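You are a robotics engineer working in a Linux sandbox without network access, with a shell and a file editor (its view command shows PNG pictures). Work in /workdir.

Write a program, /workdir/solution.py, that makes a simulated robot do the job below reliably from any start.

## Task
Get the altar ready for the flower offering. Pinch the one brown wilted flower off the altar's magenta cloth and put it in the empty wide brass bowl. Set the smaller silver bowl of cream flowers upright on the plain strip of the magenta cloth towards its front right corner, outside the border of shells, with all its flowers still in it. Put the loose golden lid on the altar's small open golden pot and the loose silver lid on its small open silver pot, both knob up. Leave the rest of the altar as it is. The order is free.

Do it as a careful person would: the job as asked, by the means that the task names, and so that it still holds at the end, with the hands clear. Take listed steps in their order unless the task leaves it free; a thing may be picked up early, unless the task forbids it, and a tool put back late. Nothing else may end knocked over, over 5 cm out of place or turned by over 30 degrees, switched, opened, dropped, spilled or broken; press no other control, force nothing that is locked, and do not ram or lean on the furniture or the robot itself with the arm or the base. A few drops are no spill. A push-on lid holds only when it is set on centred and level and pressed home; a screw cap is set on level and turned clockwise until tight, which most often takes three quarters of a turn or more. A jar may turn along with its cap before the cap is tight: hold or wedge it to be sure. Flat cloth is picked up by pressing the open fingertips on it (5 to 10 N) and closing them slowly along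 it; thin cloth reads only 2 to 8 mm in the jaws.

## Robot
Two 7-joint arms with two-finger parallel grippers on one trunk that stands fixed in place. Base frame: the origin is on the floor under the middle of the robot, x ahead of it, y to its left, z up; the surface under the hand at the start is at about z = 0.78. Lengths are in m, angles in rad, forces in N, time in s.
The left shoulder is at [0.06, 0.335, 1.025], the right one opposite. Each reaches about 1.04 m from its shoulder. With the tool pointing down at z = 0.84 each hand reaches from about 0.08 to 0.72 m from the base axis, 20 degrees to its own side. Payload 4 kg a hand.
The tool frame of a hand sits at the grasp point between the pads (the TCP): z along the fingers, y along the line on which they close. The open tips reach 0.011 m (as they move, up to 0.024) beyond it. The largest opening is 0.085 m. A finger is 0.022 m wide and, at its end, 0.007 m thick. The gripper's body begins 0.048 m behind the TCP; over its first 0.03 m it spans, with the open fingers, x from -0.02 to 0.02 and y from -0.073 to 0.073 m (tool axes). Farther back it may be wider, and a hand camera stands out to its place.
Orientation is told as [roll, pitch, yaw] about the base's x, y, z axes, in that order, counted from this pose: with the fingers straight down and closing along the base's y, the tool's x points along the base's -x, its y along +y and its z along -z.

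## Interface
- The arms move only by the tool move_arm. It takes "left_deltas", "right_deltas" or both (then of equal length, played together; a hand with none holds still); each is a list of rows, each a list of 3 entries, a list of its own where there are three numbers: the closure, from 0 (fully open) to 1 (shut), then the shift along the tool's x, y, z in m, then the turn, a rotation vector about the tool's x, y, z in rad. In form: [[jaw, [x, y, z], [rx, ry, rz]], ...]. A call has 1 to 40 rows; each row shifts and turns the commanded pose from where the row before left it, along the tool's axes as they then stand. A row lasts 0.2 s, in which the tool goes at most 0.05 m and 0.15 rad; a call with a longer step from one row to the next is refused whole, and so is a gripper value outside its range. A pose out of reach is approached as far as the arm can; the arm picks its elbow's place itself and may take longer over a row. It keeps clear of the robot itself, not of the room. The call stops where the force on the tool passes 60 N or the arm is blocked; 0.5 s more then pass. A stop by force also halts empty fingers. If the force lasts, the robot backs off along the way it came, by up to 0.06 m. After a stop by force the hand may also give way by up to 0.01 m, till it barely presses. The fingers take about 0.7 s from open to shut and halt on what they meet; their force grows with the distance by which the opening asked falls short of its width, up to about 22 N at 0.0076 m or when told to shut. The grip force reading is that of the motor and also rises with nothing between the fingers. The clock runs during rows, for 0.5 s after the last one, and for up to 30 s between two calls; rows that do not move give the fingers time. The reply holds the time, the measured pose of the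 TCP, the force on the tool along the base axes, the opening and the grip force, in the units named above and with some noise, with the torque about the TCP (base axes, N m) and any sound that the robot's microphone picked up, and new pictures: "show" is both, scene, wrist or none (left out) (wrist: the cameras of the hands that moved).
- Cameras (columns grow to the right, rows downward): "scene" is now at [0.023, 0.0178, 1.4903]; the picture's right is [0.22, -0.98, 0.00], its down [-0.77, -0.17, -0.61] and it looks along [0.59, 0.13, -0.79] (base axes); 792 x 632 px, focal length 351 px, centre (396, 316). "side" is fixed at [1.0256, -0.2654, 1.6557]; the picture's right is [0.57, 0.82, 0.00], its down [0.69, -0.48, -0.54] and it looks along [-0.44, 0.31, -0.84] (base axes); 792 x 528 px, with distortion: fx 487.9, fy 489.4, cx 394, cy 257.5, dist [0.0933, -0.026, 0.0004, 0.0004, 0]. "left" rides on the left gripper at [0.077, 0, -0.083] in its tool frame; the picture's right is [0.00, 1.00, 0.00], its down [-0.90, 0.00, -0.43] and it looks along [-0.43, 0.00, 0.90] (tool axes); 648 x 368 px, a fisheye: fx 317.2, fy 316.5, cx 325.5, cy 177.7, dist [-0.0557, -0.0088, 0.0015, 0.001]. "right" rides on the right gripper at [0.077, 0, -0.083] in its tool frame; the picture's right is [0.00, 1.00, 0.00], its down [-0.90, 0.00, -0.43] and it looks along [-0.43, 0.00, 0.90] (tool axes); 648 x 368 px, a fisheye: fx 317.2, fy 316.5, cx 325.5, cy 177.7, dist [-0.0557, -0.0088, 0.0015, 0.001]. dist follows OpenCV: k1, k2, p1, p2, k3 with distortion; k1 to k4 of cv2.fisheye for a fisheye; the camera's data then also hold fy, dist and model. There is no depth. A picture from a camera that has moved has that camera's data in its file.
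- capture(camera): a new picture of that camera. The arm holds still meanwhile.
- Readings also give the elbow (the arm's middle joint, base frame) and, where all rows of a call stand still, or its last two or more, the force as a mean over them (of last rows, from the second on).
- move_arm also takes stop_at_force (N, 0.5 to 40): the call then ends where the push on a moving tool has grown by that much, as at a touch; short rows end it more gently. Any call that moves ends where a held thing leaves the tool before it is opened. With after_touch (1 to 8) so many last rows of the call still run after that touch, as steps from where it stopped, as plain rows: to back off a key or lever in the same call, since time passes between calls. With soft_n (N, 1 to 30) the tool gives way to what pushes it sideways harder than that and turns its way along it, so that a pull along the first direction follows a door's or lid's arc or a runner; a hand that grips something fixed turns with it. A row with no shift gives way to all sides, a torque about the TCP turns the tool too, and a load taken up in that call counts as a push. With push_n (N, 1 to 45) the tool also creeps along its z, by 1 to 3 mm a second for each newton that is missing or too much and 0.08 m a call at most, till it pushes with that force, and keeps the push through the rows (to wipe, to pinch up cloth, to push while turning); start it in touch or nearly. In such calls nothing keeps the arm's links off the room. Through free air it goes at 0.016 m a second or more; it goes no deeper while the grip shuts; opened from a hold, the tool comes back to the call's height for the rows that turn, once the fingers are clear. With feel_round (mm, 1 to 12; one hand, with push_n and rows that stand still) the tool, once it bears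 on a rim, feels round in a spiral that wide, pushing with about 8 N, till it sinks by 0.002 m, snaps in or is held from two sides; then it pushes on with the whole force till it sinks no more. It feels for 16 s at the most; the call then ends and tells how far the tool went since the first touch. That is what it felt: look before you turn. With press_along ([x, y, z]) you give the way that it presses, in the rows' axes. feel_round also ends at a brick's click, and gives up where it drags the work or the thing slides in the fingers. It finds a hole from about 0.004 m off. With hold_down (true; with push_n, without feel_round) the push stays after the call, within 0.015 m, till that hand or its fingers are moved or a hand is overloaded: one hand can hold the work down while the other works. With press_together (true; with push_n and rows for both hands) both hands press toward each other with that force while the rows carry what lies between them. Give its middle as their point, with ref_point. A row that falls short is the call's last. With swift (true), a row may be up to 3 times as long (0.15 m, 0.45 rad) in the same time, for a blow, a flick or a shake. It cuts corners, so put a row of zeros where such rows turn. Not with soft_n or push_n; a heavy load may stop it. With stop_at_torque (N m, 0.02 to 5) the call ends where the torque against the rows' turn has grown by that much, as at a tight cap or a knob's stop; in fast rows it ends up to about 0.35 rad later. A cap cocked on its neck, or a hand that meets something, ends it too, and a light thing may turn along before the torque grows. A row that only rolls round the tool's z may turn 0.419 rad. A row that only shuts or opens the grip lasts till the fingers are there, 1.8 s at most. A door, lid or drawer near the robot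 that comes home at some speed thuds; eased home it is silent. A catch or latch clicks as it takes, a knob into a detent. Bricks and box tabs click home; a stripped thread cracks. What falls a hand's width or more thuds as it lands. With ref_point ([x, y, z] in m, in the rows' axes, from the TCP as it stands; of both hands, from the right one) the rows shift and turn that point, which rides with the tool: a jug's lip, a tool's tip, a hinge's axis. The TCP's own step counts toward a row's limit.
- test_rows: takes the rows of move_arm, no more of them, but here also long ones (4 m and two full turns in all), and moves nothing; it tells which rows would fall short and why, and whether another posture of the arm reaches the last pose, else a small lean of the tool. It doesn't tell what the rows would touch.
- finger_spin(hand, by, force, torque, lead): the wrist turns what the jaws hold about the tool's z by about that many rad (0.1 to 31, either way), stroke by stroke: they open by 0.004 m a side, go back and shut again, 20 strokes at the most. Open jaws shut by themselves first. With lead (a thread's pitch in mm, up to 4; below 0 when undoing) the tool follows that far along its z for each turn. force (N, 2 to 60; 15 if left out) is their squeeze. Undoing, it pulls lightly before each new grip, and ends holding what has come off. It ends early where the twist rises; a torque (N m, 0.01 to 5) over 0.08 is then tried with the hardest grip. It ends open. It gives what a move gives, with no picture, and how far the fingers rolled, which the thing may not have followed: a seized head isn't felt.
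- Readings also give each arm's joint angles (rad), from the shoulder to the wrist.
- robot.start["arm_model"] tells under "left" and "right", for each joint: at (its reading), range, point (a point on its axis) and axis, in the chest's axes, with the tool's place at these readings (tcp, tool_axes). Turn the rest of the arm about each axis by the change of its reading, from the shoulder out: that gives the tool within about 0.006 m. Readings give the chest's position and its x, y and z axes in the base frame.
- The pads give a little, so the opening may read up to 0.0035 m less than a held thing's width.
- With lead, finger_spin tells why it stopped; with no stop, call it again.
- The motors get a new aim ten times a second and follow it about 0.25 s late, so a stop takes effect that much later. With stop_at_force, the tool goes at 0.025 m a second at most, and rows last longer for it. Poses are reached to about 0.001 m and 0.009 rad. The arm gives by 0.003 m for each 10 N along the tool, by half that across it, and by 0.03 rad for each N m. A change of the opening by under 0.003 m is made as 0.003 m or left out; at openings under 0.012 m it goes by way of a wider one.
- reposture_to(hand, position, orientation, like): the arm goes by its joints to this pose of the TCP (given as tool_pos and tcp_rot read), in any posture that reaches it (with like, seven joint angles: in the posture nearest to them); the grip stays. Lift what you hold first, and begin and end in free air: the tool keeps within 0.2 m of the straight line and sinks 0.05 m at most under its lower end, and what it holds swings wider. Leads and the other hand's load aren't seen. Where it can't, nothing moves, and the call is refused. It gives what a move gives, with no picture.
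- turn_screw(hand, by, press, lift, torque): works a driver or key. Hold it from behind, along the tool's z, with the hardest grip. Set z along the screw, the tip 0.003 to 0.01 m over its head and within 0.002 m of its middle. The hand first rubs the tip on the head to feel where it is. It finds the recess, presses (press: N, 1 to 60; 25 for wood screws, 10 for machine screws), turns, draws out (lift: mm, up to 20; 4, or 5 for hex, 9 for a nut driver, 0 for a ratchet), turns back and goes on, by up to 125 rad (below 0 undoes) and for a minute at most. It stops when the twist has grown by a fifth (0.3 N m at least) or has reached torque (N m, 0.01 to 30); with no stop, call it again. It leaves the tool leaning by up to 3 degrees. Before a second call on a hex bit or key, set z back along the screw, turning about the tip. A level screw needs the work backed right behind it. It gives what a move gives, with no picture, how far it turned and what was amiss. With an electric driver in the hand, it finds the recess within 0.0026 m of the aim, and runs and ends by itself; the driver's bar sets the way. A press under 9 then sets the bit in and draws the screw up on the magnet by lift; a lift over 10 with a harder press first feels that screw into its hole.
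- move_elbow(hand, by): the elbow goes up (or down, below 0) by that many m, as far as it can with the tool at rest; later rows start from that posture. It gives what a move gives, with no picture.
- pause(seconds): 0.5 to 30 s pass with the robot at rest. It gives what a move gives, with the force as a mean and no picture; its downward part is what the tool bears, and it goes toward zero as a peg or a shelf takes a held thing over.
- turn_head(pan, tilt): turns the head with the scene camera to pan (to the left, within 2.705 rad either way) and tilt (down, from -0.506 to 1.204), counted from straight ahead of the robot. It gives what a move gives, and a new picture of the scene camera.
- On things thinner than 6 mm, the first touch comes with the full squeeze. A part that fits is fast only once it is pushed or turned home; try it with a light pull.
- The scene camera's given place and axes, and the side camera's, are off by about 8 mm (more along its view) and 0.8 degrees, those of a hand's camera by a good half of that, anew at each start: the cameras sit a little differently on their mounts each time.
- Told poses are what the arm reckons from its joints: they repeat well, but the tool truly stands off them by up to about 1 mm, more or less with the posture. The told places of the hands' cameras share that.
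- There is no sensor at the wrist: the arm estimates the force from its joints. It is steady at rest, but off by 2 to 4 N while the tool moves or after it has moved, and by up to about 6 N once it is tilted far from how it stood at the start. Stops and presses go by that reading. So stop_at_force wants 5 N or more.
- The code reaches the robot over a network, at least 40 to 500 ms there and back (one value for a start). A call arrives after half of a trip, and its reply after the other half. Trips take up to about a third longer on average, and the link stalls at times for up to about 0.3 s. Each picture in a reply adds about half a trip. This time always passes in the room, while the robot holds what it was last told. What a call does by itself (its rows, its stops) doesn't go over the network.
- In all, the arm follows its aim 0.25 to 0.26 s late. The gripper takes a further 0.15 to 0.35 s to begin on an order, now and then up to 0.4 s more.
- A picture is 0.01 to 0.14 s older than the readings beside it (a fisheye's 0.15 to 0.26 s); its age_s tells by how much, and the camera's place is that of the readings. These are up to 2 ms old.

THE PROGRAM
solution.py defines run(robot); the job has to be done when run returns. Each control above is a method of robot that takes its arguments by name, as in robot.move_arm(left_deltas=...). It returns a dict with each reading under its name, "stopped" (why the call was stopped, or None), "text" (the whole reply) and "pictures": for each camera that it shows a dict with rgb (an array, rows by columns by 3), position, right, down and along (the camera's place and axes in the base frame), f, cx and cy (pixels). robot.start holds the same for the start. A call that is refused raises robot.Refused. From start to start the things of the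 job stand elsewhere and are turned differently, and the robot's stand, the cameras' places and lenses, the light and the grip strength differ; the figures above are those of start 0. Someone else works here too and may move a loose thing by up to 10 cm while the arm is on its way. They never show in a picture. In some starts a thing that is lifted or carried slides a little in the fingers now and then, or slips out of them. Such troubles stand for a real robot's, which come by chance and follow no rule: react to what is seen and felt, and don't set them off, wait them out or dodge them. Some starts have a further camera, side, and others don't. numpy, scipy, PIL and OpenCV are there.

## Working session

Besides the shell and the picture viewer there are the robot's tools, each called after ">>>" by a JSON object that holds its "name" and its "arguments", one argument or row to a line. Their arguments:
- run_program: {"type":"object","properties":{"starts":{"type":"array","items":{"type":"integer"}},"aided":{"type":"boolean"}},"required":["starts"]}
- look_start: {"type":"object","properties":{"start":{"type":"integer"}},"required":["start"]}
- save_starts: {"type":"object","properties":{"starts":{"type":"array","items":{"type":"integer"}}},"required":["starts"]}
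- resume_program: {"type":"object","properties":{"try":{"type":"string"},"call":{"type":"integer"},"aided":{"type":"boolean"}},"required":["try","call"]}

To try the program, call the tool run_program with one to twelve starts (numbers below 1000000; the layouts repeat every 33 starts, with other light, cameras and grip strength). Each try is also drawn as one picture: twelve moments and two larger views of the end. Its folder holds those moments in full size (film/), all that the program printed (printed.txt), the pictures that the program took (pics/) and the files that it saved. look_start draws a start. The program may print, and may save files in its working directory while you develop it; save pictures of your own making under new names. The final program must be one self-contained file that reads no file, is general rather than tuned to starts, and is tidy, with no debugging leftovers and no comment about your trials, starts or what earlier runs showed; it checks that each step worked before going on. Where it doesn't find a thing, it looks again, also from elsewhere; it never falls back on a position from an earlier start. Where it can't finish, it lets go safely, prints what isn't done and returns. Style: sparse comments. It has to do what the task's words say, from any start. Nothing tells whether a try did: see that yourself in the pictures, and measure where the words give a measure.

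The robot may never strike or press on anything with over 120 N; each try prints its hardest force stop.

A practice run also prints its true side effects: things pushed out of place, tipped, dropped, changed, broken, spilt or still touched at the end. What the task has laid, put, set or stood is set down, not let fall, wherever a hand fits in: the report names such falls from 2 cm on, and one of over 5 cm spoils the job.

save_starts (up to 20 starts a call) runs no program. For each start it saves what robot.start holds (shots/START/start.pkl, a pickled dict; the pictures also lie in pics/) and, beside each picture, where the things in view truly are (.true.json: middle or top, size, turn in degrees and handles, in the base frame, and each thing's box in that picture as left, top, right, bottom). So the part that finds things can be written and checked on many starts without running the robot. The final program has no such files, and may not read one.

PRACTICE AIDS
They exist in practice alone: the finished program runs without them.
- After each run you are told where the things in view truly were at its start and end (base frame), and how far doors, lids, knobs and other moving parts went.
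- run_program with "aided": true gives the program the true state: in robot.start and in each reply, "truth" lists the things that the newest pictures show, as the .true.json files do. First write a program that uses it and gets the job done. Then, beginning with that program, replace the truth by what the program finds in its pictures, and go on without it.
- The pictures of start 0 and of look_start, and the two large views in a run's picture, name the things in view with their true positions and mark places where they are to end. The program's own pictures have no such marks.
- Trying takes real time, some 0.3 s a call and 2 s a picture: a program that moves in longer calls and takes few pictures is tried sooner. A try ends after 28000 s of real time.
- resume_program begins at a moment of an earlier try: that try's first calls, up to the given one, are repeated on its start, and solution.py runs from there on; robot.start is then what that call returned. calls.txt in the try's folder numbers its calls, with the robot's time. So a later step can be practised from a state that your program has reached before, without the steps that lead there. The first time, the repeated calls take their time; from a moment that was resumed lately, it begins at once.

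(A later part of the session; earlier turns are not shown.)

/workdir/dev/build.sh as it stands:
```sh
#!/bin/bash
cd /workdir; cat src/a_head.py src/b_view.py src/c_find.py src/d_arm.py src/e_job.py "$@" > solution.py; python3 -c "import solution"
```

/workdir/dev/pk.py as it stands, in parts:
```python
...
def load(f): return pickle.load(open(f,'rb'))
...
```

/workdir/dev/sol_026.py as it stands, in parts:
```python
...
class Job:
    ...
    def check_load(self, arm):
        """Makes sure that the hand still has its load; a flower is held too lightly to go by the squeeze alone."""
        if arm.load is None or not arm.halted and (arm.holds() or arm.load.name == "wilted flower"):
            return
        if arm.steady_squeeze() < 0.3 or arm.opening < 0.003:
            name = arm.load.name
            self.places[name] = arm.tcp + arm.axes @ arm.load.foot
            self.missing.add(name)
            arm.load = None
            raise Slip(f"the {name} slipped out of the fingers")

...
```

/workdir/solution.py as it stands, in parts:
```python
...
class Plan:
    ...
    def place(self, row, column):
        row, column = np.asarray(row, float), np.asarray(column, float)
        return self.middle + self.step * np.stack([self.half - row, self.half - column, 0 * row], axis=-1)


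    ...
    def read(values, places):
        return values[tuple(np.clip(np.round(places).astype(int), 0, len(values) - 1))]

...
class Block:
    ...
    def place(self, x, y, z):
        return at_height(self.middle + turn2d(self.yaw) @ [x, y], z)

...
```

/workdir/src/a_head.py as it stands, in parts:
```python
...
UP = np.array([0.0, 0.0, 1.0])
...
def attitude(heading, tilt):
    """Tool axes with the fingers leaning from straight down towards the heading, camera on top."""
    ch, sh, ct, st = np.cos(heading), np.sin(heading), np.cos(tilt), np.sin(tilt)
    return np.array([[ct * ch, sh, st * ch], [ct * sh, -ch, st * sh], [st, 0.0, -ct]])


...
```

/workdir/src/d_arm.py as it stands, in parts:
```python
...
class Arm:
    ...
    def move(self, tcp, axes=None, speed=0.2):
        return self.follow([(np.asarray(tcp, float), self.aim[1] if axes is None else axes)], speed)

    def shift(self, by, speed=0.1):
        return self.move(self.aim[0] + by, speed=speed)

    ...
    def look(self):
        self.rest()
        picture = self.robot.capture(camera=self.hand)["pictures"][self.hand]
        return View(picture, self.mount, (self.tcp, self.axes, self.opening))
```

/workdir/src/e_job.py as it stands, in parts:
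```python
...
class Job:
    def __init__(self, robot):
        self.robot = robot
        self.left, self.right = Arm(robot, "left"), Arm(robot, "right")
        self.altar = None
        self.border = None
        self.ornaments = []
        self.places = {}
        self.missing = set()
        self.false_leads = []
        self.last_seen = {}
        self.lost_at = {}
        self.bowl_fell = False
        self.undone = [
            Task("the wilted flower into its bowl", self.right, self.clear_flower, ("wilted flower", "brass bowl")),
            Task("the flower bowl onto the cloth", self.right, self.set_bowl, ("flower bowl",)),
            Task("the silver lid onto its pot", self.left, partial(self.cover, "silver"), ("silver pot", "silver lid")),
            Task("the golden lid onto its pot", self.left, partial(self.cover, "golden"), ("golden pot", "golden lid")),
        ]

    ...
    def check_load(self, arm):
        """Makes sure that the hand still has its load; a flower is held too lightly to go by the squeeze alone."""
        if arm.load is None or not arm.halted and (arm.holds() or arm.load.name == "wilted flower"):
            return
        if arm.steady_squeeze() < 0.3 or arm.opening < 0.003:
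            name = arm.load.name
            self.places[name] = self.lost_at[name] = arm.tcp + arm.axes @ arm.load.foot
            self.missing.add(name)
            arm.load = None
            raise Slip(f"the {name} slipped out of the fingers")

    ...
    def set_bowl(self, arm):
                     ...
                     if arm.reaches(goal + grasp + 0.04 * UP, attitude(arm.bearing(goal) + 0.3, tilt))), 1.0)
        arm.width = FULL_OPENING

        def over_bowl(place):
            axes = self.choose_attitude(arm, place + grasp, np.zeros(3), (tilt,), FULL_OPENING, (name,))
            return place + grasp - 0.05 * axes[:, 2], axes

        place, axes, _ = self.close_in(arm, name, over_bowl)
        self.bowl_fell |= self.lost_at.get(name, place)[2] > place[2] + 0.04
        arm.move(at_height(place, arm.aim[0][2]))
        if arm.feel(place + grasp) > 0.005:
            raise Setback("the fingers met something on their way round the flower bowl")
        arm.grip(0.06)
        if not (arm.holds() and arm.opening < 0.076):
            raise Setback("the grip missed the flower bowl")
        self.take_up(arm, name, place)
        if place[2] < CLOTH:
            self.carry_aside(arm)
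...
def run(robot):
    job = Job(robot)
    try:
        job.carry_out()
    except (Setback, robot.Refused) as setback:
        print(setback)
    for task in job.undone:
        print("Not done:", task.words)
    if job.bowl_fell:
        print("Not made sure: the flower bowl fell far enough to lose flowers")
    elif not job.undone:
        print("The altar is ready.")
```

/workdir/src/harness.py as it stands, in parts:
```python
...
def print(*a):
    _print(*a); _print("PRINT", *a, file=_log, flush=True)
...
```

```bash
cd /workdir && cat src/probe.py; sed -n 88,112p runs/037_start225/calls.txt | tr '\n' ';'; python3 - <<'E'
import pickle,glob
d=pickle.load(open(sorted(glob.glob('/workdir/shots/*/start.pkl'))[0],'rb'))
print(d.keys()); print(d['arm_model']['right']['point'][1])
E
```

```text
import pickle as _pickle
def run(robot):
    left, right = Arm(robot, "left"), Arm(robot, "right")
    if left.tcp[0] < 0.5:
        right.move([0.4, -0.1, 1.125]); right.move([0.49, -0.085, 0.95], attitude(0.3, 0.3)); arm = right
    else:
        arm = left
    arm.rest()
    r = robot.capture(camera=arm.hand)
    _pickle.dump(dict(picture=r["pictures"][arm.hand], tool=(arm.tcp, arm.axes, arm.opening), truth=r["truth"], mount=np.zeros(6), where=[], hand=arm.hand), open("v000.pkl", "wb"))
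    print(arm.tcp, np.round(arm.axes[:, 2], 3))
    for t in r["truth"]:
        if any(k in t["name"] for k in ("wilted", "kumkum pot", "brass offering")):
            print(t["name"], t["centre"], t["tilt"], t["foot_top_z"], t.get("size"))
88 143.3 s pause;89 144.9 s move_arm;90 146.6 s move_arm;91 147.7 s pause;92 147.8 s capture;93 151.6 s move_arm;94 155.3 s move_arm;95 160.2 s move_arm;96 164.6 s move_arm;97 165.7 s pause;98 165.8 s capture;99 169.5 s move_arm;100 170.7 s pause;101 170.8 s capture;102 172.8 s move_arm;103 173.9 s pause;104 174.1 s capture;105 177.7 s move_arm;106 178.8 s pause;107 179.0 s capture;108 182.5 s move_arm;109 183.6 s pause;110 183.8 s capture;111 187.8 s move_arm;112 189.0 s pause;dict_keys(['stopped', 'text', 'clock', 'left_tool_pos', 'left_tcp_rot', 'left_wrist_force', 'left_moment', 'left_opening', 'left_grip_force', 'left_joint angles', 'left_elbow', 'right_tool_pos', 'right_tcp_rot', 'right_wrist_force', 'right_moment', 'right_opening', 'right_grip_force', 'right_joint angles', 'right_elbow', 'chest position', 'chest axes', 'head pan, tilt', 'pictures', 'arm_model'])
[0.0599, -0.3354, 0.0]
```

```bash
cd /workdir && cat > src/probe2.py <<'E'


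from PIL import Image as _Image
def run(robot):
    robot.start.setdefault("arm_model", {"left": {"point": [0, [0.06, 0.335, 0]]}, "right": {"point": [0, [0.06, -0.335, 0]]}})
    robot.start.setdefault("chest position", [0, 0, 1.0248])
    if "right_tool_pos" not in robot.start:
        robot.start.update({k: v for k, v in robot.pause(seconds=0.5).items() if k != "pictures"})
    arm = Arm(robot, "right")
    n = [0]
    def snap():
        v = arm.look(); _Image.fromarray(v.picture["rgb"]).save("probe%d.png" % n[0]); n[0] += 1
        print(n[0] - 1, np.round(v.position, 3), np.round(v.axes[:, 2], 2), arm.halted)
    arm.shift(0.05 * UP)
    arm.move([0.6, -0.12, 1.02], attitude(0.2, 0.5))
    arm.move([0.55, -0.12, 0.93], attitude(0.0, 0.9)); snap()
    arm.move([0.57, -0.02, 0.87], attitude(-0.3, 1.1)); snap()
    arm.move([0.6, 0.0, 0.83], attitude(-0.5, 1.2)); snap()
    arm.move([0.58, 0.0, 0.85], attitude(0.1, 1.2)); snap()
    arm.move([0.5, -0.1, 0.98], attitude(0.0, 0.3)); snap()
    arm.move([0.55, -0.12, 0.9], attitude(0.0, 0.3)); snap()
E
dev/build.sh src/probe2.py
```

```text
(no output)
```

>>> {"name": "resume_program", "arguments": {
  "try": "037_start225",
  "call": 91,
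  "aided": true
}}

```text
start 225: the program ran to its end; ended at 173 s after 20 calls; force stops 0; side effects: bowl flower was pushed out of place; picture: runs/038_start225/film.png
truly, at the start (base frame, m): wilted jasmine flower middle [0.709, -0.247, 0.857], turned -111.0 degrees; brass offering bowl middle [0.515, -0.135, 0.802], turned -90.0 degrees; small flower bowl middle [0.62, -0.051, 0.797], turned -90.0 degrees; magenta cloth top [0.765, -0.263, 0.855], turned -92.0 degrees; golden turmeric pot lid middle [0.406, 0.117, 0.792], turned -3.0 degrees; golden turmeric pot middle [0.76, 0.149, 0.868], turned -90.0 degrees; silver kumkum pot lid middle [0.426, 0.034, 0.799], turned 118.0 degrees; silver kumkum pot middle [0.866, 0.171, 0.867], turned 81.0 degrees; white tube rack middle [0.517, -0.425, 0.9], turned -88.0 degrees; shallow white basket middle [0.517, -0.425, 0.953], turned -88.0 degrees; teaspoon middle [0.495, 0.035, 0.787], turned -82.0 degrees; cowrie shell middle [0.708, 0.09, 0.86], turned 92.0 degrees; cowrie shell middle [0.706, 0.068, 0.859], turned 93.0 degrees; cowrie shell middle [0.707, 0.038, 0.86], turned -97.0 degrees; cowrie shell middle [0.728, 0.096, 0.859], turned 1.0 degrees; soap paste dish middle [0.51, -0.628, 0.787], turned -90.0 degrees
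truly, at the end (base frame, m): wilted jasmine flower middle [0.515, -0.136, 0.787], turned -45.0 degrees; brass offering bowl middle [0.515, -0.135, 0.802], turned -90.0 degrees; small flower bowl middle [0.764, -0.264, 0.872], turned -41.0 degrees; magenta cloth top [0.765, -0.263, 0.855], turned -92.0 degrees; golden turmeric pot lid middle [0.406, 0.117, 0.792], turned -3.0 degrees; golden turmeric pot middle [0.76, 0.149, 0.868], turned -90.0 degrees; silver kumkum pot lid middle [0.426, 0.034, 0.799], turned 118.0 degrees; silver kumkum pot middle [0.866, 0.171, 0.867], turned 81.0 degrees; cowrie shell middle [0.699, -0.122, 0.86], turned -93.0 degrees; cowrie shell middle [0.698, -0.148, 0.859], turned 87.0 degrees; cowrie shell middle [0.702, -0.097, 0.86], turned 86.0 degrees; cowrie shell middle [0.696, -0.173, 0.86], turned 92.0 degrees; cowrie shell middle [0.705, -0.068, 0.859], turned 88.0 degrees; cowrie shell middle [0.702, -0.044, 0.859], turned -85.0 degrees; cowrie shell middle [0.706, -0.193, 0.86], turned -1.0 degrees; teaspoon middle [0.495, 0.035, 0.787], turned -82.0 degrees
truly, parts that move: alcove light switch rocker turns from -7 (shut) to 7 (open) degrees: 7 at the start, 7 to 7 on the way, 7 at the end
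0 [ 0.532 -0.122  1.042] [ 0.44  0.   -0.9 ] False
1 [ 0.532 -0.009  0.976] [ 0.58 -0.18 -0.8 ] False
2 [0.555 0.023 0.932] [ 0.6  -0.33 -0.73] False
3 [ 0.53  -0.006  0.951] [ 0.68  0.07 -0.73] False
4 [ 0.549 -0.102  1.083] [-0.15  0.   -0.99] False
5 [ 0.598 -0.121  1.003] [-0.15  0.   -0.99] False
```

```bash
cd /workdir && cp dev/sol_037.py solution.py && python3 - <<'E'
import numpy as np, cv2
from PIL import Image
ims=[cv2.resize(np.array(Image.open(f'/workdir/runs/038_start225/probe{i}.png').convert('RGB')),None,fx=1.4,fy=1.4,interpolation=cv2.INTER_CUBIC) for i in range(6)]
Image.fromarray(np.vstack([np.hstack(ims[i:i+2]) for i in range(0,6,2)])).save('/workdir/dev/bz.png')
E
```

```text
(no output)
```

View /workdir/dev/bz.png

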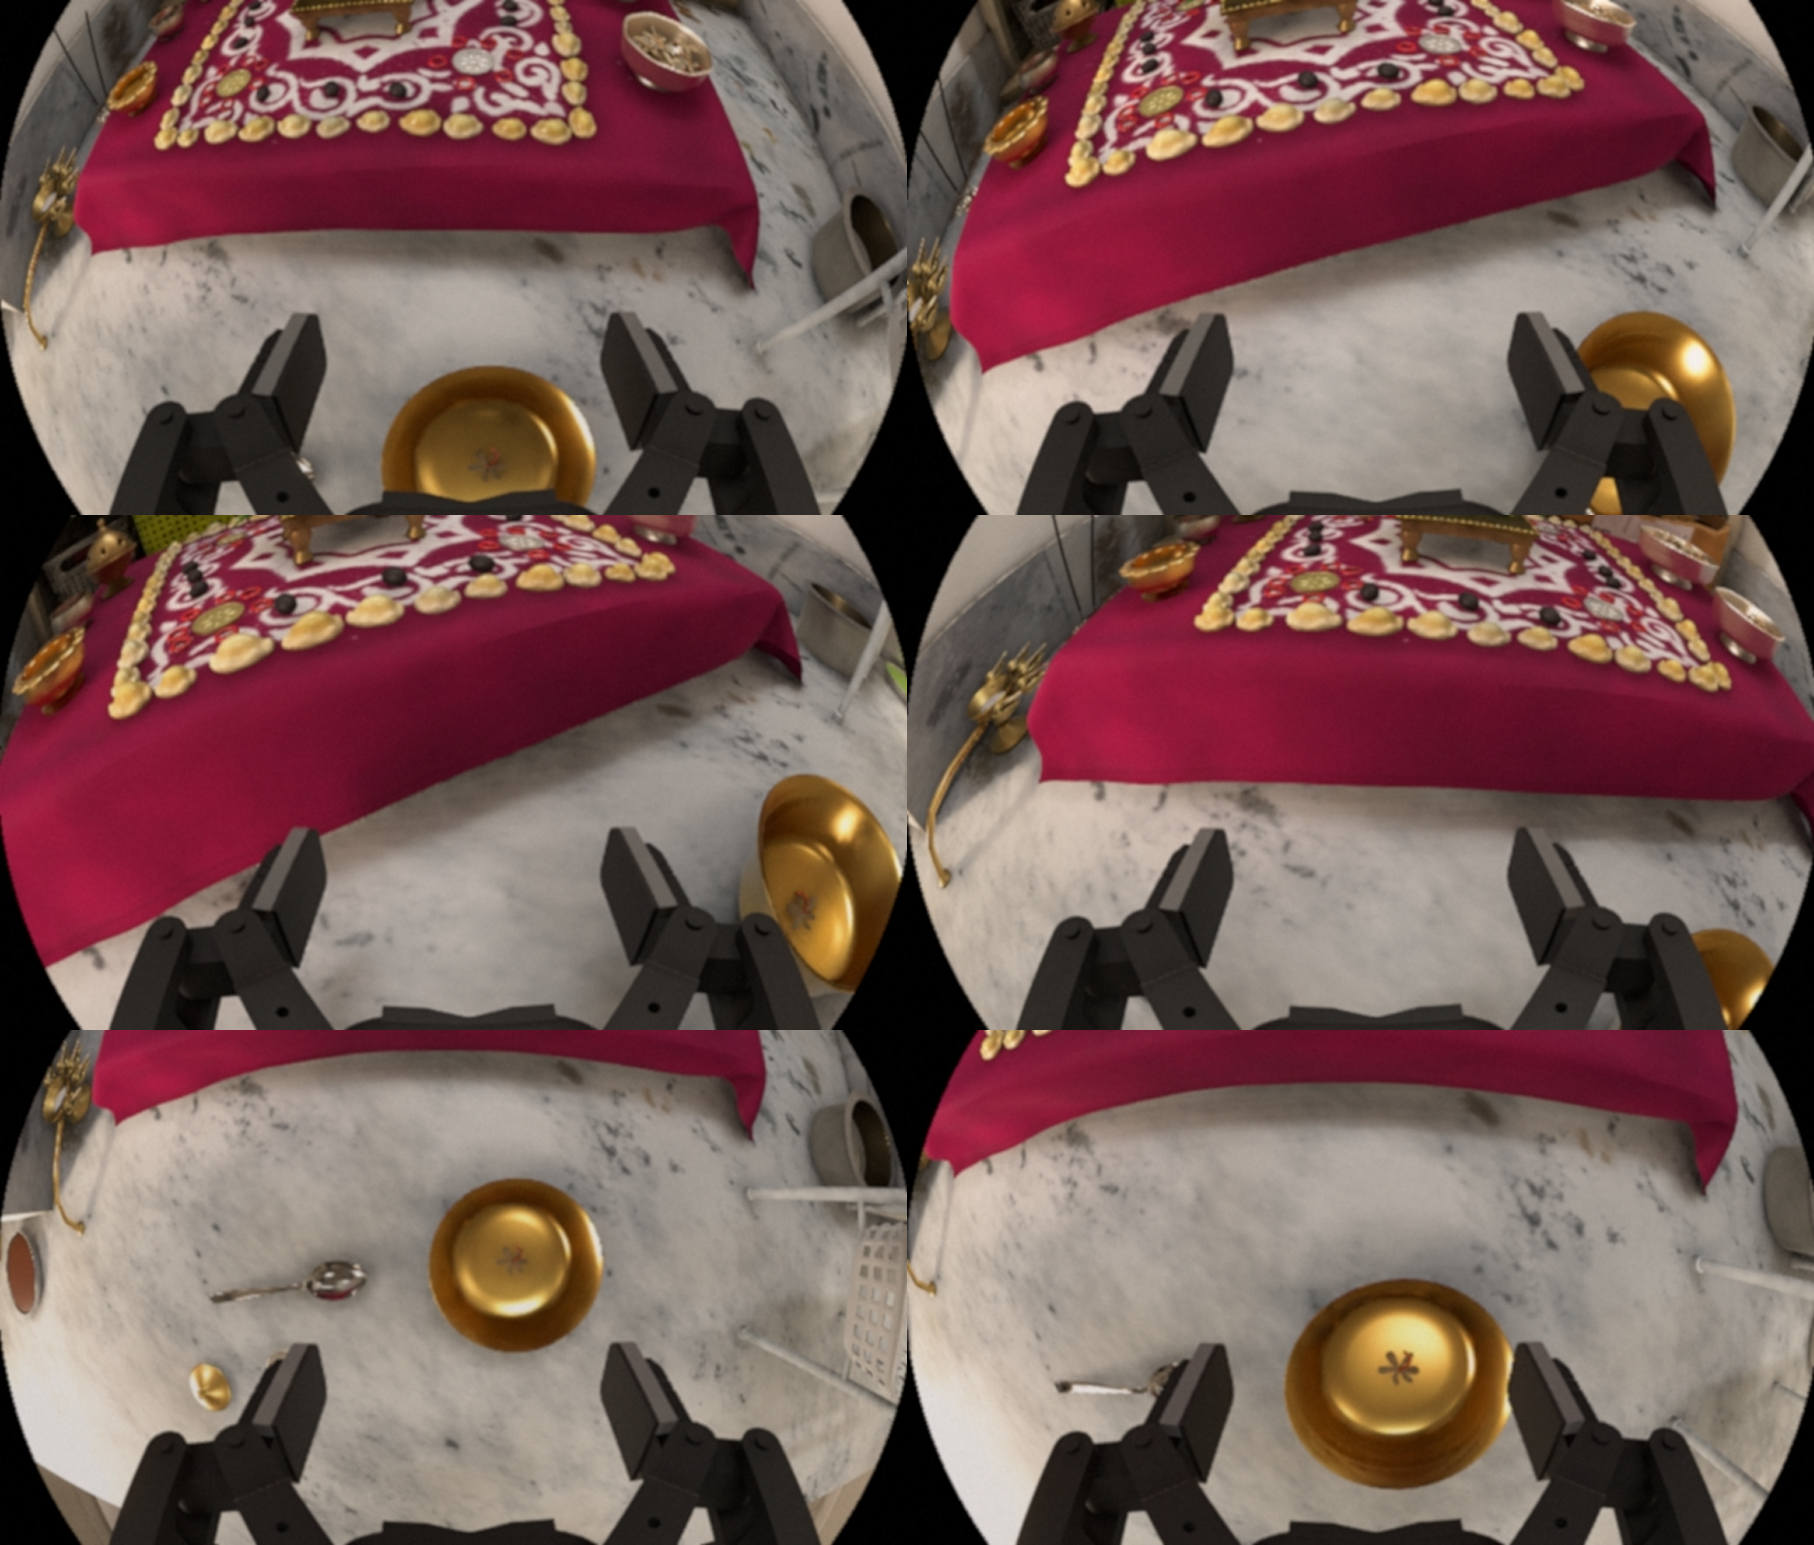

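```bash
cd /workdir && python3 - <<'E'
p='src/e_job.py'; s=open(p).read()
def sub(a,b):
    global s
    assert s.count(a)==1,a
    s=s.replace(a,b)
sub("""        self.lost_at = {}
        self.bowl_fell = False
""","""        self.slipped = set()
""")
sub("""            self.places[name] = self.lost_at[name] = arm.tcp + arm.axes @ arm.load.foot
            self.missing.add(name)
""","""            self.places[name] = arm.tcp + arm.axes @ arm.load.foot
            self.missing.add(name)
            self.slipped.add(name)
""")
sub("""        self.bowl_fell |= self.lost_at.get(name, place)[2] > place[2] + 0.04
""","")
sub("""    if job.bowl_fell:
        print("Not made sure: the flower bowl fell far enough to lose flowers")
""","""    if "flower bowl" in job.slipped:
        print("Not made sure: that the flower bowl kept all its flowers when it slipped")
""")
open(p,'w').write(s)
E
dev/build.sh && cp solution.py dev/sol_039.py && diff dev/sol_037.py solution.py; awk 'length>120' solution.py | wc -l
```

```text
708,709c708
<         self.lost_at = {}
<         self.bowl_fell = False
---
>         self.slipped = set()
993c992
<             self.places[name] = self.lost_at[name] = arm.tcp + arm.axes @ arm.load.foot
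---
>             self.places[name] = arm.tcp + arm.axes @ arm.load.foot
994a994
>             self.slipped.add(name)
1097d1096
<         self.bowl_fell |= self.lost_at.get(name, place)[2] > place[2] + 0.04
1313,1314c1312,1313
<     if job.bowl_fell:
<         print("Not made sure: the flower bowl fell far enough to lose flowers")
---
>     if "flower bowl" in job.slipped:
>         print("Not made sure: that the flower bowl kept all its flowers when it slipped")
0
```

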